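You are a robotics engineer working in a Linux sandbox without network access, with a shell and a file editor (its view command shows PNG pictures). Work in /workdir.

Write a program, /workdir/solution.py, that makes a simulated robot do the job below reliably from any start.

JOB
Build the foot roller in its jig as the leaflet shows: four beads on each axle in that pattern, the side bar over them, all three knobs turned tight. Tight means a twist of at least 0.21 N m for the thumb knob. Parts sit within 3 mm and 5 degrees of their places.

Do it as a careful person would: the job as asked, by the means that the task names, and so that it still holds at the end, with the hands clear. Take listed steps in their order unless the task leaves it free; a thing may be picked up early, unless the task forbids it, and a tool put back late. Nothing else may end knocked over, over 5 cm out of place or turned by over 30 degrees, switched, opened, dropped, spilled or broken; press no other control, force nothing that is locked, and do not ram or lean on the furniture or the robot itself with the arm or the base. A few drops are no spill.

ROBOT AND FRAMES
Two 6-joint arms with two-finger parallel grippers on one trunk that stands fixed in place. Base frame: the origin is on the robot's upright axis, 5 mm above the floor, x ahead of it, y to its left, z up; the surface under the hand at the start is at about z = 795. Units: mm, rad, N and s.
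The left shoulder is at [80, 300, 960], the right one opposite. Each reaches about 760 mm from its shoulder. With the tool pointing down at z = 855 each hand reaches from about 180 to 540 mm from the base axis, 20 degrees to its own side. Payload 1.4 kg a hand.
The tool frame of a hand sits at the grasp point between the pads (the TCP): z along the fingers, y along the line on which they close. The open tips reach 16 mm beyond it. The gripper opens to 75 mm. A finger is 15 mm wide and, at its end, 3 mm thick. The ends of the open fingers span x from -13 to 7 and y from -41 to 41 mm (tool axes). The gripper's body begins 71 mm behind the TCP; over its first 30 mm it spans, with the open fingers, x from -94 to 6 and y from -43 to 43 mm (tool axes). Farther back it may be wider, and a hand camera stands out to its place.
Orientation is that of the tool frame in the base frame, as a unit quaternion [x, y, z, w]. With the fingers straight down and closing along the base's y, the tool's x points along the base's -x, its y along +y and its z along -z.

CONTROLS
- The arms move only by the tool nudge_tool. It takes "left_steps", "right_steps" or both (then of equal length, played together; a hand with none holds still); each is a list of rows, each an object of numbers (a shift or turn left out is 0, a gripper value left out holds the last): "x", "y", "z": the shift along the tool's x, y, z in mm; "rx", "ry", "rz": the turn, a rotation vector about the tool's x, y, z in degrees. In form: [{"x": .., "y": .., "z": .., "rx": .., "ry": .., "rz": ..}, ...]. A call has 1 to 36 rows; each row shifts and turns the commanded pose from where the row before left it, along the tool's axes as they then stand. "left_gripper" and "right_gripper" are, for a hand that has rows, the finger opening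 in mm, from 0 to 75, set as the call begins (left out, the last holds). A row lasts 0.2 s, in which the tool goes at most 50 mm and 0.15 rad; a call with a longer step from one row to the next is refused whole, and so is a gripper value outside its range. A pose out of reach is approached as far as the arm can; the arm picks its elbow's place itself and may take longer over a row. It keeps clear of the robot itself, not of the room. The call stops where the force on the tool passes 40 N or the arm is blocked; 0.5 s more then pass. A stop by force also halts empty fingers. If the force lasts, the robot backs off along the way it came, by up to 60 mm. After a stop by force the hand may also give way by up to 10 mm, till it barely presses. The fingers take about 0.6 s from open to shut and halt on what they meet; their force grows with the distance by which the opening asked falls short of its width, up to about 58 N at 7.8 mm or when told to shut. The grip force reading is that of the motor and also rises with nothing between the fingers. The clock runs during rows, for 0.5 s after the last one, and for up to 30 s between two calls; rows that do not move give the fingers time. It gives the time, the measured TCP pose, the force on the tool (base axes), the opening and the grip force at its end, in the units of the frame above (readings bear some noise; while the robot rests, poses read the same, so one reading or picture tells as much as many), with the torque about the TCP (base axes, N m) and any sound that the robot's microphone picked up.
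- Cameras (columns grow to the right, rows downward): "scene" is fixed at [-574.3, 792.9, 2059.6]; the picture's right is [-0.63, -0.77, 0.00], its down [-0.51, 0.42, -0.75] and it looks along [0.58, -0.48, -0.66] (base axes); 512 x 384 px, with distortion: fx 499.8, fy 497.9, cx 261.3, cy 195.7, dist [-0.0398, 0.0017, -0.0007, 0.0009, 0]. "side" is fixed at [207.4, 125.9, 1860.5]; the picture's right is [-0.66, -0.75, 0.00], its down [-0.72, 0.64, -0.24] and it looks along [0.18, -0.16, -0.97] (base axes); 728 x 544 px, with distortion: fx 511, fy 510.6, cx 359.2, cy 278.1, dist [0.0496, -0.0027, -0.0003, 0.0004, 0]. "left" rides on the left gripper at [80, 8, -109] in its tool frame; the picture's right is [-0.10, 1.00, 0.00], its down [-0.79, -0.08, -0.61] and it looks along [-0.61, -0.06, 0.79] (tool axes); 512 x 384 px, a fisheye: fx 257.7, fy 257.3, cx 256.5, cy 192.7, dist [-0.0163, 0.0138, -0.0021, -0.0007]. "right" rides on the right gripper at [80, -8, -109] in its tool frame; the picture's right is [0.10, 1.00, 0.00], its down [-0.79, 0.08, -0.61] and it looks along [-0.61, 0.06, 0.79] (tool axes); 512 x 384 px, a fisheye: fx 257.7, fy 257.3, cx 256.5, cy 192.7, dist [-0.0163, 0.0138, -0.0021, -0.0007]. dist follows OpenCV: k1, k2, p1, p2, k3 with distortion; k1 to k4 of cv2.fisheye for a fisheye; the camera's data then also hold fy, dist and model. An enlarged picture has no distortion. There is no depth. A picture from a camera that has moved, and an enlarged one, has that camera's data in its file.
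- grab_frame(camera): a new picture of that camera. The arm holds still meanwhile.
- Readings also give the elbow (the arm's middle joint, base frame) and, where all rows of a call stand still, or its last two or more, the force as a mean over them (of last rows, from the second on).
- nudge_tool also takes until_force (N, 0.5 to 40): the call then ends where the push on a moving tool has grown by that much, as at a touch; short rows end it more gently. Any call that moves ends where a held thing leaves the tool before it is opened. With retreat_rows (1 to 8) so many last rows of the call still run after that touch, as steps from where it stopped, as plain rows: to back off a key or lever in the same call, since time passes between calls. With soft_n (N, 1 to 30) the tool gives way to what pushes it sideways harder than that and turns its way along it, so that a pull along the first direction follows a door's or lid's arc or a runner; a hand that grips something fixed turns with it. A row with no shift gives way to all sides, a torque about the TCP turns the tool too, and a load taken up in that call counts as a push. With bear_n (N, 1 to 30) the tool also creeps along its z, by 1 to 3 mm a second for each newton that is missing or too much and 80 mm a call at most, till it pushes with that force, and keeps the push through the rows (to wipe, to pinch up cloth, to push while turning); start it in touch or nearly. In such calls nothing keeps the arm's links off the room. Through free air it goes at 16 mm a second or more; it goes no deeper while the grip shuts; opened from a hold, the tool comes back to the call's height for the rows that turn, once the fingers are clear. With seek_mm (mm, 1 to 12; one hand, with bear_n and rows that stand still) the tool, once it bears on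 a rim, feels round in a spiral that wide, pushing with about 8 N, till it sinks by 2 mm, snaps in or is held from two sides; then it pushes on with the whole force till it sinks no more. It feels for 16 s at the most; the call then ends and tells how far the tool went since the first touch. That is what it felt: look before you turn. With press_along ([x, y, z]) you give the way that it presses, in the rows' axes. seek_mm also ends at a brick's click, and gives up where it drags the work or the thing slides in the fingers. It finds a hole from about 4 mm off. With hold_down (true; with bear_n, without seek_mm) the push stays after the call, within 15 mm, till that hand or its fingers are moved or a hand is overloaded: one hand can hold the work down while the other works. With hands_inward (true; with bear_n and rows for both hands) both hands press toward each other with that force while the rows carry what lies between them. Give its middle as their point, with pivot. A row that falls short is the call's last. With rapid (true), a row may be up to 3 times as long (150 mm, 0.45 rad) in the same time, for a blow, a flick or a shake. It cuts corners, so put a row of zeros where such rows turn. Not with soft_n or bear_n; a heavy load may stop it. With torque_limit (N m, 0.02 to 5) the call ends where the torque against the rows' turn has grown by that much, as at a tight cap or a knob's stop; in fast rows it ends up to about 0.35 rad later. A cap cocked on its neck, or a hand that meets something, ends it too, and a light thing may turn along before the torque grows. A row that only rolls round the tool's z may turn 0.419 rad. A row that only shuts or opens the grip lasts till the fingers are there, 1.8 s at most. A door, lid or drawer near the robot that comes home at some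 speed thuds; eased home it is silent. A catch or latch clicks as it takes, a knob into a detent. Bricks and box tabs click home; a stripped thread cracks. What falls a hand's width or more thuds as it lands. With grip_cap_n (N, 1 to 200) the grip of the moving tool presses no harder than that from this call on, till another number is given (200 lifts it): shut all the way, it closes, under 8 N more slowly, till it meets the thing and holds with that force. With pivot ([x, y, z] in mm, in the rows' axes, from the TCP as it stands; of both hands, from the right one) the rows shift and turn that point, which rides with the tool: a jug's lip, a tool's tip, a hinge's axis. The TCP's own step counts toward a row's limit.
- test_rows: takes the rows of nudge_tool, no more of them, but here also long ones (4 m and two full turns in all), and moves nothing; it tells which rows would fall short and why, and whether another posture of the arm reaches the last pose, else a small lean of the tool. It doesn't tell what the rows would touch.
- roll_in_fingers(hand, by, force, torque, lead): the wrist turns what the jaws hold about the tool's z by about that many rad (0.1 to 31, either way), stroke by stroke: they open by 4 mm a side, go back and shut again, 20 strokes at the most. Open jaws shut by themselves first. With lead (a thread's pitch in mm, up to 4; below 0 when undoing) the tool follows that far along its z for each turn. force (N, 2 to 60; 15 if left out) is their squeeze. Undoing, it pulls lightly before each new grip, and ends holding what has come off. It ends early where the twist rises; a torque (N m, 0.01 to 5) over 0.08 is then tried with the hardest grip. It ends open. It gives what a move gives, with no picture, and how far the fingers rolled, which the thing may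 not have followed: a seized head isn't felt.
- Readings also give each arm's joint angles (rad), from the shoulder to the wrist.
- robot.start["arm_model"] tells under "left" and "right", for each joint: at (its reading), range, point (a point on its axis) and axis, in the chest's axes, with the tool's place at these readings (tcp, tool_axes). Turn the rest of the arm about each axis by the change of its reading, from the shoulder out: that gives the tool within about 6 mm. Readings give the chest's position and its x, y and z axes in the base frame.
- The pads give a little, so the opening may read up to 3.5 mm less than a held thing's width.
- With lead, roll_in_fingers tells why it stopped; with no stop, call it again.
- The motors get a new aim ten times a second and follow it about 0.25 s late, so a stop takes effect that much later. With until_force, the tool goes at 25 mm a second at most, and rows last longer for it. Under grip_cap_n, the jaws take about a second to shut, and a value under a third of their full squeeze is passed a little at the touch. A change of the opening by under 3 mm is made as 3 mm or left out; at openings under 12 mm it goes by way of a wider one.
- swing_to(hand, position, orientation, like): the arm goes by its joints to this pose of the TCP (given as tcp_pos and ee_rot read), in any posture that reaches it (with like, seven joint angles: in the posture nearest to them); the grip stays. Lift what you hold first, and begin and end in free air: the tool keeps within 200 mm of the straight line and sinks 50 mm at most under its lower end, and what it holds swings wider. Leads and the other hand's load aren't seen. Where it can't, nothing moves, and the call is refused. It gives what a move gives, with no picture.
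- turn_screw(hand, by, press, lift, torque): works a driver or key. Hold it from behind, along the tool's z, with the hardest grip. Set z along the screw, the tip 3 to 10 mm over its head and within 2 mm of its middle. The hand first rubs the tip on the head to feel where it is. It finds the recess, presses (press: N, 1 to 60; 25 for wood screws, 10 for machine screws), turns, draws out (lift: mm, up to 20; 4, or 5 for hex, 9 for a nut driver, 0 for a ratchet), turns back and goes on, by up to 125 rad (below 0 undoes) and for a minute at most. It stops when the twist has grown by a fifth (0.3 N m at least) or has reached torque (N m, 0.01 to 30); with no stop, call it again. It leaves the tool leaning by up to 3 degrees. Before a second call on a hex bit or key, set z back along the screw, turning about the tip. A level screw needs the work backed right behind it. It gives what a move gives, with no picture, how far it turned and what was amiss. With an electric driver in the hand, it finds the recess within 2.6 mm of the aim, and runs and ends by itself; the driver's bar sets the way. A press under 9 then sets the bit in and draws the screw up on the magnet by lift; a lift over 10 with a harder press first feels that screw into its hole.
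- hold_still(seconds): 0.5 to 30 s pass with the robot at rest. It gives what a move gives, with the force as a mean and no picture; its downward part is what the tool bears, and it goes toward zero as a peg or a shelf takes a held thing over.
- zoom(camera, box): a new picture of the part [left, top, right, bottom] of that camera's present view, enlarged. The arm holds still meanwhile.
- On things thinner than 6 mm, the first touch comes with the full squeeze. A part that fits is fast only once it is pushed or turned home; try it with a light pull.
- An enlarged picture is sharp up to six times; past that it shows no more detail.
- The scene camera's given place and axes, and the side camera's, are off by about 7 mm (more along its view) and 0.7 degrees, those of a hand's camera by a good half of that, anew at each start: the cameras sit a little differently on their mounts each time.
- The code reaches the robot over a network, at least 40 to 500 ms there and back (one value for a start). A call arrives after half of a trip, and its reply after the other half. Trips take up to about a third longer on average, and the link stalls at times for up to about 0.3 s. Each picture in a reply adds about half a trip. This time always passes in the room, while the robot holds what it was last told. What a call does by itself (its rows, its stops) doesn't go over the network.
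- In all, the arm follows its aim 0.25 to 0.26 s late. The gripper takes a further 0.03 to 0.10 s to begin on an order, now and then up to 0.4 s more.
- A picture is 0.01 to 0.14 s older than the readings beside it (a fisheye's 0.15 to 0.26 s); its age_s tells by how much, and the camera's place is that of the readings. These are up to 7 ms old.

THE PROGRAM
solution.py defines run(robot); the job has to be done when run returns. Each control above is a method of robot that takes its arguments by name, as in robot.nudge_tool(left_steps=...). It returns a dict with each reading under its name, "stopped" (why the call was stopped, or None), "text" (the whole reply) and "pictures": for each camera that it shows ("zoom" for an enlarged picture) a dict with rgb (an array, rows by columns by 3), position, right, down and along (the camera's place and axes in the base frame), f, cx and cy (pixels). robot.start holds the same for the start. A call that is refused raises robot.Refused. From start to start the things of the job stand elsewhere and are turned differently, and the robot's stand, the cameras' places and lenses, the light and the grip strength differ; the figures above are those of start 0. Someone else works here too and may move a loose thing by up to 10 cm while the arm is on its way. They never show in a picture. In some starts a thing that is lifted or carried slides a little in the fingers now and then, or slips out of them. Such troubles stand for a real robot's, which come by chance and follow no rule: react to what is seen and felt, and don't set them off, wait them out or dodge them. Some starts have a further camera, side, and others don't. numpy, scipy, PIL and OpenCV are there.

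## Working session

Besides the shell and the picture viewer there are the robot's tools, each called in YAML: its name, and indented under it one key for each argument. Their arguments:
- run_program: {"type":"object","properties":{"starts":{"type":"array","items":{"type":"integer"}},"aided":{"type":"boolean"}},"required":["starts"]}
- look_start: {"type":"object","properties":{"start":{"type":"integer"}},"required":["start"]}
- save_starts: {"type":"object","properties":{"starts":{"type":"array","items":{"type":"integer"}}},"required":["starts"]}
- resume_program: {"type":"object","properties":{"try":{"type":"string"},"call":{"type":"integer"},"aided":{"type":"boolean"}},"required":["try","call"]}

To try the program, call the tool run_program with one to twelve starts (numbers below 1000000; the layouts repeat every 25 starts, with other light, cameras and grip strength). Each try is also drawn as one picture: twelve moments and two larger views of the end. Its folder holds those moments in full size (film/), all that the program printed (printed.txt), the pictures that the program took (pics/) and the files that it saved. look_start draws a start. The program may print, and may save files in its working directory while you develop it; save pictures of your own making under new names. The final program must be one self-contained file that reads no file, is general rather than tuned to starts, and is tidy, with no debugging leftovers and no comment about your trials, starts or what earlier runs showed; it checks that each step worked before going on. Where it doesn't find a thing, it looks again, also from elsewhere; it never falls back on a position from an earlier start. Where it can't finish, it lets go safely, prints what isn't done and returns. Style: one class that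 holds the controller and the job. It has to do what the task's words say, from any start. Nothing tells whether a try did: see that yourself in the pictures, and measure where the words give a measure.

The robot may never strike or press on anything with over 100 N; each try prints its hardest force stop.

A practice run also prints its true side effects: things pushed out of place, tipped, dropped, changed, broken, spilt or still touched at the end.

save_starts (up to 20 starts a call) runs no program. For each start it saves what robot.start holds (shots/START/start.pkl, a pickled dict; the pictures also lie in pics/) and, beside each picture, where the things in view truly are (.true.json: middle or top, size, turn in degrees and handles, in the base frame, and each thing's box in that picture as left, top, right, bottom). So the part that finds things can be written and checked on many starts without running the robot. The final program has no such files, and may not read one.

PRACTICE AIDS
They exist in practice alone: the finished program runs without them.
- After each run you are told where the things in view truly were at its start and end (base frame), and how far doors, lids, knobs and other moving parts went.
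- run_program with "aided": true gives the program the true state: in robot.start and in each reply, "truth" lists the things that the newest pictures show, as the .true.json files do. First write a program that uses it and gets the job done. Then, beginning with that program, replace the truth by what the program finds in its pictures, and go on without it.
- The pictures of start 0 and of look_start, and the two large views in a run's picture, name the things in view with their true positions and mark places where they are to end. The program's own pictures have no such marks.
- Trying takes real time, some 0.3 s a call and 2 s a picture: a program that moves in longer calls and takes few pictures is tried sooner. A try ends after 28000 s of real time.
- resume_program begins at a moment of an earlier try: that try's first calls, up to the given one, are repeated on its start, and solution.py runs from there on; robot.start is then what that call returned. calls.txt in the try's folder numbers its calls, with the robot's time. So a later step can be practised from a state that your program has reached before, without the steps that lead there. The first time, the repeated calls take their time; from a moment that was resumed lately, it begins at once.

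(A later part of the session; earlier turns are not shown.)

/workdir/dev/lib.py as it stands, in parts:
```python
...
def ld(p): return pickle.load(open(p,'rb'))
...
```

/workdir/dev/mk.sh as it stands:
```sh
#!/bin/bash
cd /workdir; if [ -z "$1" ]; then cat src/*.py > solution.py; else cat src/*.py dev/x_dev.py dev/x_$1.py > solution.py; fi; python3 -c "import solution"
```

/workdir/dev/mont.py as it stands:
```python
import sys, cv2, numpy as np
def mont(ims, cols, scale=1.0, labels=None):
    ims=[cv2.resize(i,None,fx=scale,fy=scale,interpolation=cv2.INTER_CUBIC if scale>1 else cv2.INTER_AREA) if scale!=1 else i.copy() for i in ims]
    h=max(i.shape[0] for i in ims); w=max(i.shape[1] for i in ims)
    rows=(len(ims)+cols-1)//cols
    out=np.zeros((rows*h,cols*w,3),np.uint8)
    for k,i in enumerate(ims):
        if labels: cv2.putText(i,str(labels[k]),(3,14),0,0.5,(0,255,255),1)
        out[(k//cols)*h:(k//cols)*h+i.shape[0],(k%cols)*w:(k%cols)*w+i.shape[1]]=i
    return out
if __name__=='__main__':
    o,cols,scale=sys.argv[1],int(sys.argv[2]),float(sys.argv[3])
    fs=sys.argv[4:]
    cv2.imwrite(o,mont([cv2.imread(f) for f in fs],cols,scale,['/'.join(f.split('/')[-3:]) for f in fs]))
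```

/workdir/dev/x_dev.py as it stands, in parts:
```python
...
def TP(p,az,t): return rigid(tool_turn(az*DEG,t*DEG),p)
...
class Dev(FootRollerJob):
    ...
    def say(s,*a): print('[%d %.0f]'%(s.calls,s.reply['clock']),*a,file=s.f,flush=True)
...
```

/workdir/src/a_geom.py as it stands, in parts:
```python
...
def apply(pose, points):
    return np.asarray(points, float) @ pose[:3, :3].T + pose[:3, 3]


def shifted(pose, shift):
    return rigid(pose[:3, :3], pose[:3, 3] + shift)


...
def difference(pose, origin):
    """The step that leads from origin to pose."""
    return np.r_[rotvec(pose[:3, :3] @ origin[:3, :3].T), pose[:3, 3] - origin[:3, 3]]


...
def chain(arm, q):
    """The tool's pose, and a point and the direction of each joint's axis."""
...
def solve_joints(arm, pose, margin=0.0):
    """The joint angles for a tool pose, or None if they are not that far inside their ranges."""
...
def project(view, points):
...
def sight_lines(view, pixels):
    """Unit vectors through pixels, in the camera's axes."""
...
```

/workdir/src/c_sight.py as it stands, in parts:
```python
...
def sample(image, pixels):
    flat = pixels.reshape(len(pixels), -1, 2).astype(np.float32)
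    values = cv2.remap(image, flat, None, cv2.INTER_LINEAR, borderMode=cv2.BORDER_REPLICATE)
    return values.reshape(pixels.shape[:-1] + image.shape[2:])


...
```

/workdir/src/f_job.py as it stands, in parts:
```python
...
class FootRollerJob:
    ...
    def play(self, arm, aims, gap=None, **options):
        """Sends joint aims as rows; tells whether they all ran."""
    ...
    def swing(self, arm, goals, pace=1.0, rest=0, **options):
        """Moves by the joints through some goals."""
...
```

run_program:
  starts: [1,5,12,23,8]
  aided: true

```text
start 1: the program ran to its end; ended at 258 s after 156 calls; force stops 0; side effects: none; picture: runs/011_start1/film.png
truly, at the start (base frame, mm): grooved roller bead middle [411.0, -191.0, 830.0], turned -89.0 degrees; knobbly roller bead middle [474.0, 114.0, 830.0], turned -156.0 degrees; knobbly roller bead middle [317.0, -299.0, 830.0], turned -48.0 degrees; grooved roller bead middle [554.0, 191.0, 826.0], turned -168.0 degrees; smooth roller bead middle [487.0, 268.0, 830.0], turned -48.0 degrees; grooved roller bead middle [402.0, -338.0, 826.0], turned -41.0 degrees; grooved roller bead middle [410.0, 284.0, 827.0], turned -68.0 degrees; smooth roller bead middle [499.0, -277.0, 830.0], turned 157.0 degrees; grooved roller bead middle [344.0, -204.0, 830.0], turned 35.0 degrees; knobbly roller bead middle [491.0, -189.0, 830.0], turned -89.0 degrees; knobbly roller bead middle [397.0, 118.0, 830.0], turned -176.0 degrees; grooved roller bead middle [339.0, 218.0, 830.0], turned 65.0 degrees; roller side bar middle [370.0, -27.0, 833.0], turned -89.0 degrees; thumb knob middle [256.0, 48.0, 821.0], turned 75.0 degrees; thumb knob middle [278.0, -118.0, 828.0], turned -151.0 degrees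; thumb knob middle [304.0, 132.0, 828.0], turned -37.0 degrees
truly, at the end (base frame, mm): grooved roller bead middle [411.0, -191.0, 830.0], turned -89.0 degrees; knobbly roller bead middle [474.0, 114.0, 830.0], turned -156.0 degrees; knobbly roller bead middle [317.0, -299.0, 830.0], turned -48.0 degrees; grooved roller bead middle [554.0, 191.0, 826.0], turned -168.0 degrees; smooth roller bead middle [487.0, 268.0, 830.0], turned -48.0 degrees; grooved roller bead middle [402.0, -338.0, 826.0], turned -41.0 degrees; grooved roller bead middle [410.0, 284.0, 827.0], turned -68.0 degrees; smooth roller bead middle [499.0, -277.0, 830.0], turned 157.0 degrees; grooved roller bead middle [344.0, -204.0, 830.0], turned 35.0 degrees; knobbly roller bead middle [491.0, -189.0, 830.0], turned -89.0 degrees; knobbly roller bead middle [397.0, 118.0, 830.0], turned -176.0 degrees; grooved roller bead middle [339.0, 218.0, 830.0], turned 65.0 degrees; roller side bar middle [370.0, -27.0, 833.0], turned -89.0 degrees; thumb knob middle [256.0, 48.0, 821.0], turned 75.0 degrees; thumb knob middle [278.0, -118.0, 828.0], turned -151.0 degrees; thumb knob middle [304.0, 132.0, 828.0], turned -37.0 degrees

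start 5: the program ran to its end; ended at 164 s after 82 calls; force stops 0; side effects: none; picture: runs/011_start5/film.png
truly, at the start (base frame, mm): grooved roller bead middle [492.0, -212.0, 822.0], turned -90.0 degrees; knobbly roller bead middle [637.0, 105.0, 819.0], turned -80.0 degrees; knobbly roller bead middle [358.0, -333.0, 822.0], turned 84.0 degrees; grooved roller bead middle [413.0, 118.0, 822.0], turned -90.0 degrees; smooth roller bead middle [569.0, 220.0, 822.0], turned 172.0 degrees; grooved roller bead middle [486.0, -393.0, 813.0], turned 105.0 degrees; grooved roller bead middle [538.0, 301.0, 813.0], turned 153.0 degrees; smooth roller bead middle [572.0, -288.0, 822.0], turned -90.0 degrees; grooved roller bead middle [350.0, -227.0, 820.0], turned -73.0 degrees; knobbly roller bead middle [367.0, -115.0, 822.0], turned 108.0 degrees; knobbly roller bead middle [537.0, 119.0, 822.0], turned -150.0 degrees; grooved roller bead middle [355.0, 258.0, 818.0], turned 85.0 degrees; roller side bar middle [455.0, -47.0, 825.0], turned -90.0 degrees; thumb knob middle [347.0, -7.0, 811.0], turned -2.0 degrees; thumb knob middle [347.0, 106.0, 812.0], turned 67.0 degrees; thumb knob middle [495.0, -270.0, 820.0], turned -89.0 degrees
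truly, at the end (base frame, mm): grooved roller bead middle [492.0, -212.0, 822.0], turned -90.0 degrees; knobbly roller bead middle [637.0, 105.0, 819.0], turned -80.0 degrees; knobbly roller bead middle [358.0, -333.0, 822.0], turned 84.0 degrees; grooved roller bead middle [413.0, 118.0, 822.0], turned -90.0 degrees; smooth roller bead middle [569.0, 220.0, 822.0], turned 172.0 degrees; grooved roller bead middle [486.0, -393.0, 813.0], turned 105.0 degrees; grooved roller bead middle [538.0, 301.0, 813.0], turned 153.0 degrees; smooth roller bead middle [572.0, -288.0, 822.0], turned -90.0 degrees; grooved roller bead middle [350.0, -227.0, 820.0], turned -73.0 degrees; knobbly roller bead middle [367.0, -115.0, 822.0], turned 108.0 degrees; knobbly roller bead middle [537.0, 119.0, 822.0], turned -150.0 degrees; grooved roller bead middle [355.0, 258.0, 818.0], turned 85.0 degrees; roller side bar middle [455.0, -47.0, 825.0], turned -90.0 degrees; thumb knob middle [347.0, -7.0, 811.0], turned -2.0 degrees; thumb knob middle [347.0, 106.0, 812.0], turned 67.0 degrees; thumb knob middle [495.0, -270.0, 820.0], turned -89.0 degrees
ine 822, in run
    try: main(d)
         ~~~~^^^
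  File "solution.py", line 837, in main
    d.swing(a,[q0+rng.uniform(-1,1,6)*[.02,.025,.03,.035,.03,.03]],rest=1)
               ~~^~~~~~~~~~~~~~~~~~~~~~~~~~~~~~~~~~~~~~~~~~~~~~~~
TypeError: unsupported operand type(s) for +: 'NoneType' and 'float'

start 12: the program ran to its end; ended at 249 s after 156 calls; force stops 0; side effects: none; picture: runs/011_start12/film.png
truly, at the start (base frame, mm): grooved roller bead middle [444.0, -184.0, 832.0], turned -62.0 degrees; knobbly roller bead middle [636.0, 151.0, 832.0], turned -114.0 degrees; knobbly roller bead middle [475.0, -375.0, 823.0], turned 4.0 degrees; grooved roller bead middle [619.0, 248.0, 832.0], turned 168.0 degrees; smooth roller bead middle [523.0, 417.0, 823.0], turned -18.0 degrees; grooved roller bead middle [469.0, -281.0, 832.0], turned -6.0 degrees; grooved roller bead middle [531.0, 342.0, 823.0], turned -140.0 degrees; smooth roller bead middle [331.0, -213.0, 828.0], turned -137.0 degrees; grooved roller bead middle [381.0, -106.0, 832.0], turned -75.0 degrees; knobbly roller bead middle [630.0, -148.0, 829.0], turned 22.0 degrees; knobbly roller bead middle [505.0, 174.0, 832.0], turned -93.0 degrees; grooved roller bead middle [460.0, 325.0, 828.0], turned 104.0 degrees; roller side bar middle [457.0, 12.0, 835.0], turned -93.0 degrees; thumb knob middle [363.0, 43.0, 830.0], turned 32.0 degrees; thumb knob middle [398.0, 155.0, 830.0], turned 52.0 degrees; thumb knob middle [548.0, -171.0, 830.0], turned 64.0 degrees
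truly, at the end (base frame, mm): grooved roller bead middle [444.0, -184.0, 832.0], turned -62.0 degrees; knobbly roller bead middle [636.0, 151.0, 832.0], turned -114.0 degrees; knobbly roller bead middle [475.0, -375.0, 823.0], turned 4.0 degrees; grooved roller bead middle [619.0, 248.0, 832.0], turned 168.0 degrees; smooth roller bead middle [523.0, 417.0, 823.0], turned -18.0 degrees; grooved roller bead middle [469.0, -281.0, 832.0], turned -6.0 degrees; grooved roller bead middle [531.0, 342.0, 823.0], turned -140.0 degrees; smooth roller bead middle [331.0, -213.0, 828.0], turned -137.0 degrees; grooved roller bead middle [381.0, -106.0, 832.0], turned -75.0 degrees; knobbly roller bead middle [630.0, -148.0, 829.0], turned 22.0 degrees; knobbly roller bead middle [505.0, 174.0, 832.0], turned -93.0 degrees; grooved roller bead middle [460.0, 325.0, 828.0], turned 104.0 degrees; roller side bar middle [457.0, 12.0, 835.0], turned -93.0 degrees; thumb knob middle [363.0, 43.0, 830.0], turned 32.0 degrees; thumb knob middle [398.0, 155.0, 830.0], turned 52.0 degrees; thumb knob middle [548.0, -171.0, 830.0], turned 64.0 degrees

start 23: the program ran to its end; ended at 152 s after 76 calls; force stops 0; side effects: none; picture: runs/011_start23/film.png
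truly, at the start (base frame, mm): grooved roller bead middle [530.0, -203.0, 820.0], turned -86.0 degrees; knobbly roller bead middle [647.0, 232.0, 816.0], turned 104.0 degrees; knobbly roller bead middle [454.0, -342.0, 820.0], turned 55.0 degrees; grooved roller bead middle [387.0, 120.0, 820.0], turned 115.0 degrees; smooth roller bead middle [540.0, 219.0, 820.0], turned -107.0 degrees; grooved roller bead middle [516.0, -280.0, 820.0], turned 96.0 degrees; grooved roller bead middle [366.0, 232.0, 820.0], turned -87.0 degrees; smooth roller bead middle [628.0, -303.0, 820.0], turned -25.0 degrees; grooved roller bead middle [390.0, -240.0, 818.0], turned -62.0 degrees; knobbly roller bead middle [679.0, -180.0, 815.0], turned 89.0 degrees; knobbly roller bead middle [650.0, 138.0, 817.0], turned 7.0 degrees; grooved roller bead middle [487.0, 298.0, 811.0], turned -76.0 degrees; roller side bar middle [442.0, -131.0, 815.0], turned -2.0 degrees; thumb knob middle [404.0, 20.0, 818.0], turned -86.0 degrees; thumb knob middle [386.0, -27.0, 818.0], turned 80.0 degrees; thumb knob middle [475.0, 150.0, 818.0], turned 12.0 degrees
truly, at the end (base frame, mm): grooved roller bead middle [530.0, -203.0, 820.0], turned -86.0 degrees; knobbly roller bead middle [647.0, 232.0, 816.0], turned 104.0 degrees; knobbly roller bead middle [454.0, -342.0, 820.0], turned 55.0 degrees; grooved roller bead middle [387.0, 120.0, 820.0], turned 115.0 degrees; smooth roller bead middle [540.0, 219.0, 820.0], turned -107.0 degrees; grooved roller bead middle [516.0, -280.0, 820.0], turned 96.0 degrees; grooved roller bead middle [366.0, 232.0, 820.0], turned -87.0 degrees; smooth roller bead middle [628.0, -303.0, 820.0], turned -25.0 degrees; grooved roller bead middle [390.0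, -240.0, 818.0], turned -62.0 degrees; knobbly roller bead middle [679.0, -180.0, 815.0], turned 89.0 degrees; knobbly roller bead middle [650.0, 138.0, 817.0], turned 7.0 degrees; grooved roller bead middle [487.0, 298.0, 811.0], turned -76.0 degrees; roller side bar middle [442.0, -131.0, 815.0], turned -2.0 degrees; thumb knob middle [404.0, 20.0, 818.0], turned -86.0 degrees; thumb knob middle [386.0, -27.0, 818.0], turned 80.0 degrees; thumb knob middle [475.0, 150.0, 818.0], turned 12.0 degrees
~~^^^^^^^^^^^^^^^^^^^
    delta = np.subtract(stop, start, dtype=type(dt))
TypeError: unsupported operand type(s) for -: 'NoneType' and 'float'

start 8: the program ran to its end; ended at 221 s after 156 calls; force stops 0; side effects: none; picture: runs/011_start8/film.png
truly, at the start (base frame, mm): grooved roller bead middle [235.0, -99.0, 812.0], turned 42.0 degrees; knobbly roller bead middle [495.0, 165.0, 814.0], turned 92.0 degrees; knobbly roller bead middle [225.0, -243.0, 809.0], turned 49.0 degrees; grooved roller bead middle [258.0, 167.0, 814.0], turned -172.0 degrees; smooth roller bead middle [417.0, 241.0, 814.0], turned -48.0 degrees; grooved roller bead middle [328.0, -328.0, 810.0], turned 148.0 degrees; grooved roller bead middle [271.0, 293.0, 811.0], turned -79.0 degrees; smooth roller bead middle [424.0, -326.0, 810.0], turned 42.0 degrees; grooved roller bead middle [305.0, -183.0, 814.0], turned 100.0 degrees; knobbly roller bead middle [525.0, -242.0, 810.0], turned -86.0 degrees; knobbly roller bead middle [375.0, 151.0, 814.0], turned -90.0 degrees; grooved roller bead middle [349.0, 248.0, 814.0], turned 1.0 degrees; roller side bar middle [338.0, -14.0, 817.0], turned -90.0 degrees; thumb knob middle [501.0, 78.0, 812.0], turned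 67.0 degrees; thumb knob middle [409.0, -142.0, 812.0], turned -170.0 degrees; thumb knob middle [224.0, -174.0, 806.0], turned -91.0 degrees
truly, at the end (base frame, mm): grooved roller bead middle [235.0, -99.0, 812.0], turned 42.0 degrees; knobbly roller bead middle [495.0, 165.0, 814.0], turned 92.0 degrees; knobbly roller bead middle [225.0, -243.0, 809.0], turned 49.0 degrees; grooved roller bead middle [258.0, 167.0, 814.0], turned -172.0 degrees; smooth roller bead middle [417.0, 241.0, 814.0], turned -48.0 degrees; grooved roller bead middle [328.0, -328.0, 810.0], turned 148.0 degrees; grooved roller bead middle [271.0, 293.0, 811.0], turned -79.0 degrees; smooth roller bead middle [424.0, -326.0, 810.0], turned 42.0 degrees; grooved roller bead middle [305.0, -183.0, 814.0], turned 100.0 degrees; knobbly roller bead middle [525.0, -242.0, 810.0], turned -86.0 degrees; knobbly roller bead middle [375.0, 151.0, 814.0], turned -90.0 degrees; grooved roller bead middle [349.0, 248.0, 814.0], turned 1.0 degrees; roller side bar middle [338.0, -14.0, 817.0], turned -90.0 degrees; thumb knob middle [501.0, 78.0, 812.0], turned 67.0 degrees; thumb knob middle [409.0, -142.0, 812.0], turned -170.0 degrees; thumb knob middle [224.0, -174.0, 806.0], turned -91.0 degrees
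```

```bash
cd /workdir; head -5 runs/01[01]_*/log.txt; cd dev; cat > t9.py <<'EOF'
from lib import *
def shift(a,b):
    px=np.mgrid[:512,:512].T; w=sample(cv2.cvtColor(a.rgb,7).astype(np.float32),project(a,apply(a.pose,sight_lines(b,px))))
    z=cv2.GaussianBlur(cv2.cvtColor(b.rgb,7).astype(np.float32),(0,0),1.5)
    M=np.eye(2,3,dtype=np.float32); cv2.findTransformECC(z,w,M,cv2.MOTION_TRANSLATION)
    return M[:,2]/b.focal*1000
for d in sorted(glob.glob('/workdir/runs/01[01]_*')):
    V=ld(d+'/views.pkl'); out=[]
    for z,a,b in zip(V,V[1:],V[2:]):
        if a.tag=='jig': out.append(np.r_[shift(z,b),shift(a,b)])
    print(d[-7:],b.focal[0],np.array(out)[:,:2].ravel(),np.array(out)[:,2:].ravel())
for d in sorted(glob.glob('/workdir/runs/01[01]_*'))[:3]:
  arms,data,moves=ld(d+'/data.pkl')
  for k in (0,1):
    M=np.array([np.r_[m[2][k][0]-m[2][k][1],m[2][k][1]-m[2][k][2]] for p,m in zip(moves,moves[1:]) if m[1]=='small' and np.any(m[2][k][0]!=p[2][k][0])])*1000
    W=np.array([m[2][k][1]-m[2][k][2] for m in moves if m[1]=='wait'])*1000
    print(d[-7:],k,'wait max',abs(W).max(0))
    for j in range(6):
        l,dq=M[:,j],M[:,6+j]; f=lambda m:'%6.1f+-%.1f(%d)'%(l[m].mean(),l[m].std(),m.sum()) if m.any() else '      -      '
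        print('  q',j,'big+',f(dq>10),'small+',f((dq>1)&(dq<10)),'big-',f(dq<-10),'small-',f((dq<-1)&(dq>-10)),'still',np.round(np.sort(l[abs(dq)<1])[[0,-1]],1) if any(abs(dq)<1) else '')
EOF
python3 t9.py
```

```text
==> runs/010_start0/log.txt <==
[70 118] 952 0.2822189679719302 121.88920545578003
[70 118] [447.92 -36.21  24.34] 0.5816808861021371

==> runs/011_start1/log.txt <==
[70 129] 1100 0.2430147225301389 179.64912748336792
[70 129] [477.85 -28.27  22.92] 0.6003340223461003

==> runs/011_start12/log.txt <==
[70 126] 790 0.26807998290672497 175.10853934288025
[70 126] [554.23   5.9   23.29] 0.5767518549569273

==> runs/011_start23/log.txt <==
[70 118] 820 0.24380919279821486 170.5573194026947
[70 118] [572.45 -33.16  23.25] 0.6671690999703269
[76 151] Traceback (most recent call last):
  File "solution.py", line 822, in run
    try: main(d)

==> runs/011_start5/log.txt <==
[70 125] 1002 0.25639812260611655 174.15541172027588
[70 125] [550.69 -45.19  23.06] 0.6054100360063046
[82 163] Traceback (most recent call last):
  File "solution.py", line 822, in run
    try: main(d)

==> runs/011_start8/log.txt <==
[70 114] 1017 0.23321842280447855 143.4576301574707
[70 114] [431.84 -10.86  23.93] 0.5923864665737274
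_start0 436.7 [13.69 20.35 41.21  4.32 -4.86 33.38 -5.98  5.71] [-0.45 -0.22 -0.97 -0.8  -1.21 -0.73 -0.92 -0.69]
_start1 473.5 [ 5.42  7.04 14.03  0.88 -3.04 -0.62 -9.05  1.5 ] [-0.23 -0.22 -0.74 -0.83 -0.9  -0.36 -0.85 -0.86]
start12 473.9 [  5.69  13.39  12.49   1.85  -0.51   7.46 -33.9   -1.38] [-0.51 -0.08 -0.94 -0.83 -1.05 -0.1  -0.66 -0.62]
start23 515.4 [-3.32 17.38] [-0.63 -0.09]
_start5 462.4 [10.88  6.54 34.62 -4.79] [-0.57 -0.24 -0.92 -0.84]
_start8 479.3 [11.82 30.55 10.54  7.06 -1.78 44.29 -7.13  7.14] [-0.11  0.11 -0.91 -1.06 -0.84 -0.46 -0.67 -1.1 ]
_start0 0 wait max [ 1.65  1.08  4.22 16.08 25.96 26.14]
  q 0 big+    3.8+-1.8(5) small+    4.3+-2.5(10) big-   -4.3+-1.7(6) small-   -2.8+-4.6(6) still [1.4 2. ]
  q 1 big+    8.6+-0.0(1) small+   10.9+-10.1(9) big-       -       small-   -7.1+-13.8(10) still [-16.7  19.4]
  q 2 big+    6.2+-9.7(4) small+    1.4+-9.3(10) big-  -14.7+-8.9(7) small-   -8.8+-15.1(9) still 
  q 3 big+    9.8+-6.1(8) small+    8.8+-8.2(6) big-   -9.4+-6.2(7) small-   -3.9+-10.2(5) still [-5.6 15.2]
  q 4 big+   13.9+-0.4(2) small+    7.2+-6.0(7) big-  -12.7+-0.0(1) small-  -10.3+-8.0(12) still [-16.1   7.5]
  q 5 big+    7.8+-2.6(7) small+    8.7+-2.8(8) big-  -11.4+-2.2(6) small-   -6.3+-3.8(5) still [-8.7  2.3]
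_start0 1 wait max [ 0.13  0.55  3.46 11.62 12.16 17.76]
  q 0 big+    6.7+-2.3(5) small+    6.2+-2.8(9) big-   -5.7+-1.7(4) small-   -2.9+-4.4(9) still [-4.9  2. ]
  q 1 big+   10.0+-0.0(1) small+    2.0+-10.2(6) big-       -       small-  -21.7+-7.0(6) still [-22.2  10.4]
  q 2 big+   14.0+-5.0(6) small+   12.5+-10.5(4) big-  -11.5+-4.7(9) small-   -5.9+-10.2(4) still [-8.5 14.6]
  q 3 big+   11.2+-3.2(8) small+    3.4+-7.1(5) big-  -14.2+-4.7(8) small-   -8.1+-11.2(6) still [-11.8  12.2]
  q 4 big+   11.5+-2.2(2) small+   13.6+-2.1(6) big-  -12.5+-0.0(1) small-  -10.2+-5.3(11) still [-19.7  10.2]
  q 5 big+    8.9+-3.2(5) small+    3.9+-5.4(7) big-  -12.1+-2.4(6) small-   -9.0+-5.0(11) still [0.1 0.1]
_start1 0 wait max [ 0.52  4.    8.94 13.43 16.09 14.95]
  q 0 big+    6.5+-2.3(4) small+    3.6+-4.1(10) big-   -5.9+-1.9(6) small-   -3.7+-1.4(5) still [-2.   6.4]
  q 1 big+   14.2+-7.2(2) small+    5.3+-8.5(9) big-       -       small-  -11.0+-10.7(10) still [-25.9  11.3]
  q 2 big+    4.3+-15.7(7) small+    2.0+-10.8(6) big-  -17.3+-15.0(5) small-  -17.4+-14.3(8) still [-21.2 -10.2]
  q 3 big+   12.3+-4.6(7) small+    8.4+-9.9(6) big-   -7.8+-5.8(8) small-   -5.9+-12.1(5) still [ 3.8 17.2]
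  q 4 big+   14.3+-0.6(3) small+    8.0+-4.9(7) big-  -14.1+-1.0(2) small-  -11.8+-3.3(10) still [-7.7 10.4]
  q 5 big+    9.7+-1.6(6) small+    8.2+-4.2(9) big-  -10.1+-3.2(5) small-   -8.4+-2.0(8) still [2.8 4.8]
_start1 1 wait max [ 0.47  1.3   4.77  9.09 13.91 19.  ]
  q 0 big+    3.2+-1.8(5) small+    3.9+-3.8(9) big-   -6.2+-3.3(6) small-   -3.5+-2.4(8) still [-5.2  8.9]
  q 1 big+    3.5+-0.0(1) small+   -1.2+-10.0(11) big-       -       small-  -16.8+-10.7(10) still [-30.2   6.3]
  q 2 big+   18.6+-5.7(5) small+    9.6+-16.3(7) big-   -8.9+-5.1(6) small-   -0.5+-15.2(8) still [-6.8 21.3]
  q 3 big+   11.4+-4.9(5) small+    6.4+-10.2(11) big-  -15.3+-5.6(5) small-  -12.7+-8.0(6) still [-20.6  20.3]
  q 4 big+   12.2+-3.4(4) small+    9.6+-4.7(9) big-  -10.7+-2.1(3) small-   -9.9+-5.7(11) still [-9.   5.6]
  q 5 big+    7.6+-2.9(5) small+    3.4+-8.6(6) big-   -9.9+-1.9(7) small-  -10.1+-1.4(5) still [-13.6  15.8]
start12 0 wait max [ 1.48  1.82  5.38  8.16 13.43 13.41]
  q 0 big+    6.4+-2.7(5) small+    3.7+-2.5(9) big-   -3.5+-2.2(5) small-   -3.7+-4.0(7) still [1.  4.9]
  q 1 big+    4.1+-7.7(3) small+  -19.5+-14.3(6) big-       -       small-  -20.8+-10.6(8) still [-29.3  21.8]
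  q 2 big+    8.7+-14.0(10) small+    9.1+-13.0(4) big-    0.8+-18.5(9) small-   14.1+-16.1(5) still [ 8.7 30.1]
  q 3 big+    6.7+-14.6(9) small+    3.3+-8.8(6) big-  -10.8+-5.1(5) small-  -12.1+-11.3(5) still [-10.7  -0.1]
  q 4 big+   12.5+-2.1(3) small+    7.4+-4.0(5) big-  -11.9+-2.8(2) small-   -7.3+-6.8(11) still [-10.7  15.8]
  q 5 big+   13.2+-3.9(5) small+    8.7+-4.8(8) big-  -12.5+-2.5(4) small-  -11.6+-3.2(6) still [-7.1 13.6]
start12 1 wait max [ 1.35  0.14  0.98  8.68 24.53 24.03]
  q 0 big+    3.3+-1.1(7) small+    2.6+-1.7(5) big-   -5.1+-1.2(6) small-   -4.9+-2.7(8) still [-3.8  4.9]
  q 1 big+   28.0+-0.0(1) small+   15.4+-5.4(8) big-       -       small-   -7.5+-8.2(4) still [-16.8  29.4]
  q 2 big+    1.1+-10.7(7) small+  -20.6+-15.0(3) big-  -23.7+-8.6(6) small-  -11.7+-14.2(8) still [-14.3   9.5]
  q 3 big+   18.9+-6.7(5) small+   11.0+-12.2(10) big-   -7.3+-4.1(4) small-   -6.0+-11.9(8) still [-9.8  2.3]
  q 4 big+   11.1+-1.4(4) small+   10.0+-4.4(6) big-   -9.7+-0.5(4) small-  -11.5+-2.0(8) still [-9.6 10.1]
  q 5 big+    8.4+-1.7(4) small+    7.1+-4.7(7) big-  -10.8+-2.7(6) small-   -9.5+-3.3(7) still [-9.8 -1.9]
```

```bash
cd /workdir/dev; cat > t10.py <<'EOF'
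from lib import *
np.set_printoptions(precision=1)
for d,k in (('010_start0',0),('011_start12',1)):
    arms,data,moves=ld('/workdir/runs/'+d+'/data.pkl'); a=arms[k]
    M=[m[2][k] for p,m in zip(moves,moves[1:]) if m[1]=='small' and np.any(m[2][k][0]!=p[2][k][0])]
    print(d,M[0][1]*100)
    for p,m in list(zip(M,M[1:]))[:22]:
        print('daim',np.round((m[0]-p[0])*1000)[:4].astype(int),'dq',np.round((m[1]-m[2])*1000)[:4].astype(int),'lag',np.round((m[0]-m[1])*1000)[:4].astype(int),'xyz',difference(chain(a,m[0])[0],chain(a,m[1])[0])[3:],'F',m[3])
EOF
python3 t10.py
```

```text
010_start0 [-88.9  45.4 120.4  75.5 -59.5 -67.9]
daim [-1 23 30 64] dq [-2 25  3 76] lag [1 9 9 4] xyz [-1.1  1.3 -8. ] F [-1.5, 1.8, -1.8]
daim [ 10 -35  11 -53] dq [  5  -2   6 -35] lag [  6 -24  15 -14] xyz [0.7 2.9 7.4] F [1.2, -2.8, 1.4]
daim [-22  19 -42  -4] dq [-14   1 -23  -4] lag [ -2  -6  -4 -14] xyz [ 1.5 -2.1  6.2] F [0.0, 0.8, 0.0]
daim [13 -2 58 60] dq [ 4  1 33 39] lag [ 7 -8 21  7] xyz [-0.9  8.  -3.8] F [0.5, -2.3, 0.7]
daim [  3   0 -52 -18] dq [  2  -1 -26  -1] lag [  8  -7  -5 -10] xyz [5.4 2.7 6.9] F [-0.5, 1.2, -0.7]
daim [ -8  25  48 -25] dq [ -4   2  34 -23] lag [  5  16   9 -12] xyz [ 3.3  1.3 -9.2] F [-1.1, -0.4, 0.9]
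daim [  4 -28 -33  37] dq [ 3 -1 -8 16] lag [  5 -10 -16   9] xyz [ 3.1  4.  10.3] F [-1.3, 1.8, -1.5]
daim [-20  25  24 -46] dq [-11   1   1 -17] lag [ -4  13   7 -19] xyz [-0.8 -6.4 -7.4] F [-1.2, 1.0, -0.1]
daim [ 10 -34 -20  39] dq [ 6 -1 -2 11] lag [  0 -20 -11   9] xyz [ 1.1  3.  13.5] F [1.5, -1.1, 0.1]
daim [  3   2 -22 -15] dq [ 1  0 -4 -1] lag [  2 -17 -29  -6] xyz [ 4.6 -1.2 19.6] F [0.5, -0.6, -0.8]
daim [ -8  37  16 -33] dq [ -5   1   2 -31] lag [ -2  19 -14  -8] xyz [ 1.9 -5.2 -3.7] F [-1.0, 1.4, -0.7]
daim [10  1  8 22] dq [ 4  0  1 -1] lag [ 4 19 -7 15] xyz [ 0.4  1.4 -8.8] F [-1.4, 1.4, -0.3]
daim [ 20 -25  15   5] dq [19 -2  3  3] lag [ 5 -4  5 17] xyz [-1.2  5.  -2. ] F [1.5, -2.5, 1.2]
daim [-21  14  -3  30] dq [-10   1   2  26] lag [-6  9  0 21] xyz [-3.   2.4 -5.2] F [1.5, -1.2, 0.9]
daim [ 21  12 -42  -5] dq [ 9 -1 -9  3] lag [  5  22 -33  13] xyz [ 3.2 -3.2 -1. ] F [-2.1, 2.5, -2.0]
daim [-31   0  53  -3] dq [-21   2  23   2] lag [-5 20 -3  8] xyz [-0.2 -0.2 -8.2] F [-1.0, 2.6, 0.2]
daim [ 26  -2 -37 -20] dq [ 17   0 -13 -13] lag [  4  17 -27   1] xyz [ 6.2 -0.8  2.2] F [-2.0, 2.2, -1.4]
daim [-30 -10  21 -36] dq [-23   1  -3 -24] lag [ -3   7  -3 -11] xyz [ 0.5 -4.5 -1. ] F [-0.2, 1.4, 0.6]
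daim [ 29 -11  19   3] dq [21 -1  3 -3] lag [ 4 -3 13 -5] xyz [-0.2  1.3 -3.2] F [1.0, -1.8, 1.2]
daim [-17  -4   2  35] dq [-6  1 -2 19] lag [-6 -8 17 11] xyz [-3.6  5.  -2.1] F [1.3, -0.4, -0.1]
daim [ 22 -10 -50 -19] dq [ 11  -2 -12  -1] lag [  5 -16 -22  -7] xyz [ 4.2 -0.8 16.5] F [-0.5, 0.2, -1.5]
daim [-3 17 10  9] dq [ 0  1 -1  0] lag [  2   0 -11   2] xyz [ 0.7 -1.4  3.2] F [-1.3, 1.5, -1.5]
011_start12 [69.5 68.2 82.5 88.6 44.8 50.3]
daim [-19  33  25  -6] dq [-8 25 11  1] lag [ -8  28 -10  19] xyz [  1.   -2.5 -14.2] F [-0.4, -0.9, 0.3]
daim [  5 -41  25   0] dq [ 1  0 30  3] lag [ -4 -13 -14  16] xyz [-1.3 -1.1  9.7] F [2.6, 1.9, 0.9]
daim [ 18  25 -40 -27] dq [ 12   1 -15 -10] lag [  2  11 -38  -1] xyz [4.7 2.8 8.8] F [-1.8, -1.9, -1.1]
daim [-16   1  39  -8] dq [-5  0 -5 -2] lag [-8 12  5 -7] xyz [ 3.6 -2.4 -7.5] F [-2.5, -3.2, -1.9]
daim [-16 -11 -54  46] dq [-20  -2 -18  16] lag [ -5   3 -31  23] xyz [-0.  -0.5  6.5] F [-0.7, -1.1, -2.3]
daim [28  4 51  3] dq [20  2 18  8] lag [ 3  5  2 17] xyz [-2.8 -3.  -4.8] F [1.1, 1.5, 2.3]
daim [-32 -20  -3  -9] dq [-24  -1   1   6] lag [ -5 -14  -1   2] xyz [-0.3 -1.8  7.3] F [-0.7, -0.7, -1.7]
daim [ 24  12  -9 -12] dq [15  0 -1  0] lag [  4  -2 -10 -10] xyz [0.5 5.5 5.5] F [0.4, 0.2, 0.4]
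daim [-23  13 -31  24] dq [-13   0   1  -2] lag [ -6  11 -41  16] xyz [3.7 0.5 6.9] F [-0.2, -1.2, -0.7]
daim [  4  19  36 -23] dq [ 1  1  2 -1] lag [-4 29 -7 -6] xyz [  4.7  -1.2 -12.2] F [-0.1, 0.1, 1.2]
daim [ 19  -2 -44  25] dq [ 10   5 -34   6] lag [  5  22 -17  13] xyz [-1.6  4.2 -7.8] F [-3.3, -3.2, -1.8]
daim [ 14  -7  25 -29] dq [17  2 -2  1] lag [  2  14  10 -17] xyz [ 2.5  0.6 -8.6] F [-1.3, -2.4, -0.1]
daim [-11   0  19  -7] dq [-5  0 14 -9] lag [ -4  14  15 -15] xyz [  3.1  -1.7 -11.2] F [-1.3, -0.9, 0.8]
daim [-14 -19 -15 -15] dq [-11  -2   1 -23] lag [-7 -2 -1 -7] xyz [ 2.3 -0.8  1.9] F [1.5, 1.0, 0.2]
daim [ 15  22 -24  41] dq [ 7  2 -5  9] lag [  2  18 -21  25] xyz [-0.8 -1.  -4.8] F [-2.1, -2.5, -0.8]
daim [  4 -21  50  19] dq [ 3  1 37 23] lag [ 3 -4 -8 21] xyz [-4.  -0.2  2.2] F [2.6, 1.8, 1.3]
daim [  3   3  -7 -19] dq [0 0 0 0] lag [  5  -2 -14   2] xyz [-1.3  4.8  5.3] F [0.7, 1.4, 2.0]
daim [-14 -19 -28 -44] dq [ -6  -2 -25 -32] lag [ -3 -18 -18 -10] xyz [ 2.9  0.4 17.7] F [0.0, 0.3, -0.9]
daim [ -6  25 -16  60] dq [-2  0 -7 33] lag [ -6   6 -26  17] xyz [ 2.9 -3.5  4.9] F [-3.0, -2.5, -2.7]
daim [ 19   0  -5 -16] dq [10  0 -7  4] lag [  3   5 -24  -2] xyz [2.2 4.  6.2] F [-1.7, -3.3, -1.2]
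daim [-15  11  57 -25] dq [ -6   4  22 -16] lag [ -5  13  12 -11] xyz [  1.9  -0.5 -10.4] F [-2.7, -1.4, -1.4]
daim [  9 -19 -25 -16] dq [ 3  0 -3 -9] lag [  0  -5 -10 -19] xyz [4.7 0.3 9.2] F [-0.9, -0.7, 0.1]
```

```bash
cd /workdir; cat > dev/x_fric.py <<'EOF'
def main(d):
    a=d.L; np.set_printoptions(precision=1)
    d.swing(a,[solve_joints(a,shifted(a.command,[-30,20,120])),solve_joints(a,TP([600,330,1010],0,42))],rest=5,gap=30)
    q0=a.aim.copy(); E=np.eye(6); f=lambda x:' '.join('%.0f'%(1000*v) for v in x); g=lambda x:' '.join('%.1f'%(1000*v) for v in x)
    for j,s in enumerate((1.5,5,5,3,2.5,2.5)):
        s=s/1000; out=[]
        for sg,n in ((1,14),(-1,20)):
            for i in range(n):
                b=a.joints[j]; d.play(a,[a.aim+sg*s*E[j]]*2); out.append('%.0f/%.1f'%(1000*(a.aim[j]-b),1000*(a.joints[j]-b)))
        d.say('q',j,'stair',' '.join(out)); out=[]
        d.swing(a,[q0-.05*E[j]],rest=2)
        for n in (2,4,8,16,4):
            for sg in (1,-1):
                d.play(a,list(np.linspace(a.aim,q0+sg*.05*E[j],n+1)[1:])+[q0+sg*.05*E[j]]*3); out.append(a.aim[j]-a.joints[j])
        d.say('   ramp lags (2,4,8,16,4 rows)',g(out)); out=[]
        for A in (4,5,6,7,8,10):
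            for sg in (1,1,-1,-1):
                b=a.joints[j]; base=a.aim.copy(); base[j]=b; d.play(a,[base+sg*A*s*E[j],base,base]); out.append(a.joints[j]-b)
        d.say('   pulses',g(out))
        d.swing(a,[q0],rest=2)
EOF
dev/mk.sh fric
```

```text
(no output)
```

run_program:
  starts: [0,12]
  aided: true

```text
start 0: the program ran to its end; ended at 560 s after 421 calls; force stops 0; side effects: none; picture: runs/012_start0/film.png
truly, at the start (base frame, mm): grooved roller bead middle [558.0, -206.0, 814.0], turned -113.0 degrees; knobbly roller bead middle [506.0, 197.0, 817.0], turned -85.0 degrees; knobbly roller bead middle [333.0, -276.0, 817.0], turned -88.0 degrees; grooved roller bead middle [271.0, 151.0, 817.0], turned -112.0 degrees; smooth roller bead middle [421.0, 322.0, 808.0], turned -29.0 degrees; grooved roller bead middle [409.0, -342.0, 815.0], turned 134.0 degrees; grooved roller bead middle [269.0, 252.0, 817.0], turned -108.0 degrees; smooth roller bead middle [325.0, -347.0, 814.0], turned -60.0 degrees; grooved roller bead middle [305.0, -188.0, 817.0], turned -21.0 degrees; knobbly roller bead middle [536.0, -316.0, 817.0], turned 11.0 degrees; knobbly roller bead middle [350.0, 104.0, 817.0], turned 116.0 degrees; grooved roller bead middle [346.0, 280.0, 813.0], turned -62.0 degrees; roller side bar middle [368.0, -35.0, 820.0], turned -88.0 degrees; thumb knob middle [284.0, -105.0, 816.0], turned -1.0 degrees; thumb knob middle [418.0, 133.0, 816.0], turned -145.0 degrees; thumb knob middle [281.0, 80.0, 816.0], turned -168.0 degrees
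truly, at the end (base frame, mm): grooved roller bead middle [558.0, -206.0, 814.0], turned -113.0 degrees; knobbly roller bead middle [506.0, 197.0, 817.0], turned -85.0 degrees; knobbly roller bead middle [333.0, -276.0, 817.0], turned -88.0 degrees; grooved roller bead middle [271.0, 151.0, 817.0], turned -112.0 degrees; smooth roller bead middle [421.0, 322.0, 808.0], turned -29.0 degrees; grooved roller bead middle [409.0, -342.0, 815.0], turned 134.0 degrees; grooved roller bead middle [269.0, 252.0, 817.0], turned -108.0 degrees; smooth roller bead middle [325.0, -347.0, 814.0], turned -60.0 degrees; grooved roller bead middle [305.0, -188.0, 817.0], turned -21.0 degrees; knobbly roller bead middle [536.0, -316.0, 817.0], turned 11.0 degrees; knobbly roller bead middle [350.0, 104.0, 817.0], turned 116.0 degrees; grooved roller bead middle [346.0, 280.0, 813.0], turned -62.0 degrees; roller side bar middle [368.0, -35.0, 820.0], turned -88.0 degrees; thumb knob middle [284.0, -105.0, 816.0], turned -1.0 degrees; thumb knob middle [418.0, 133.0, 816.0], turned -145.0 degrees; thumb knob middle [281.0, 80.0, 816.0], turned -168.0 degrees

start 12: the program ran to its end; ended at 601 s after 421 calls; force stops 0; side effects: none; picture: runs/012_start12/film.png
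truly, at the start (base frame, mm): grooved roller bead middle [444.0, -184.0, 832.0], turned -62.0 degrees; knobbly roller bead middle [636.0, 151.0, 832.0], turned -114.0 degrees; knobbly roller bead middle [475.0, -375.0, 823.0], turned 4.0 degrees; grooved roller bead middle [619.0, 248.0, 832.0], turned 168.0 degrees; smooth roller bead middle [523.0, 417.0, 823.0], turned -18.0 degrees; grooved roller bead middle [469.0, -281.0, 832.0], turned -6.0 degrees; grooved roller bead middle [531.0, 342.0, 823.0], turned -140.0 degrees; smooth roller bead middle [331.0, -213.0, 828.0], turned -137.0 degrees; grooved roller bead middle [381.0, -106.0, 832.0], turned -75.0 degrees; knobbly roller bead middle [630.0, -148.0, 829.0], turned 22.0 degrees; knobbly roller bead middle [505.0, 174.0, 832.0], turned -93.0 degrees; grooved roller bead middle [460.0, 325.0, 828.0], turned 104.0 degrees; roller side bar middle [457.0, 12.0, 835.0], turned -93.0 degrees; thumb knob middle [363.0, 43.0, 830.0], turned 32.0 degrees; thumb knob middle [398.0, 155.0, 830.0], turned 52.0 degrees; thumb knob middle [548.0, -171.0, 830.0], turned 64.0 degrees
truly, at the end (base frame, mm): grooved roller bead middle [444.0, -184.0, 832.0], turned -62.0 degrees; knobbly roller bead middle [636.0, 151.0, 832.0], turned -114.0 degrees; knobbly roller bead middle [475.0, -375.0, 823.0], turned 4.0 degrees; grooved roller bead middle [619.0, 248.0, 832.0], turned 168.0 degrees; smooth roller bead middle [523.0, 417.0, 823.0], turned -18.0 degrees; grooved roller bead middle [469.0, -281.0, 832.0], turned -6.0 degrees; grooved roller bead middle [531.0, 342.0, 823.0], turned -140.0 degrees; smooth roller bead middle [331.0, -213.0, 828.0], turned -137.0 degrees; grooved roller bead middle [381.0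, -106.0, 832.0], turned -75.0 degrees; knobbly roller bead middle [630.0, -148.0, 829.0], turned 22.0 degrees; knobbly roller bead middle [505.0, 174.0, 832.0], turned -93.0 degrees; grooved roller bead middle [460.0, 325.0, 828.0], turned 104.0 degrees; roller side bar middle [457.0, 12.0, 835.0], turned -93.0 degrees; thumb knob middle [363.0, 43.0, 830.0], turned 32.0 degrees; thumb knob middle [398.0, 155.0, 830.0], turned 52.0 degrees; thumb knob middle [548.0, -171.0, 830.0], turned 64.0 degrees
```

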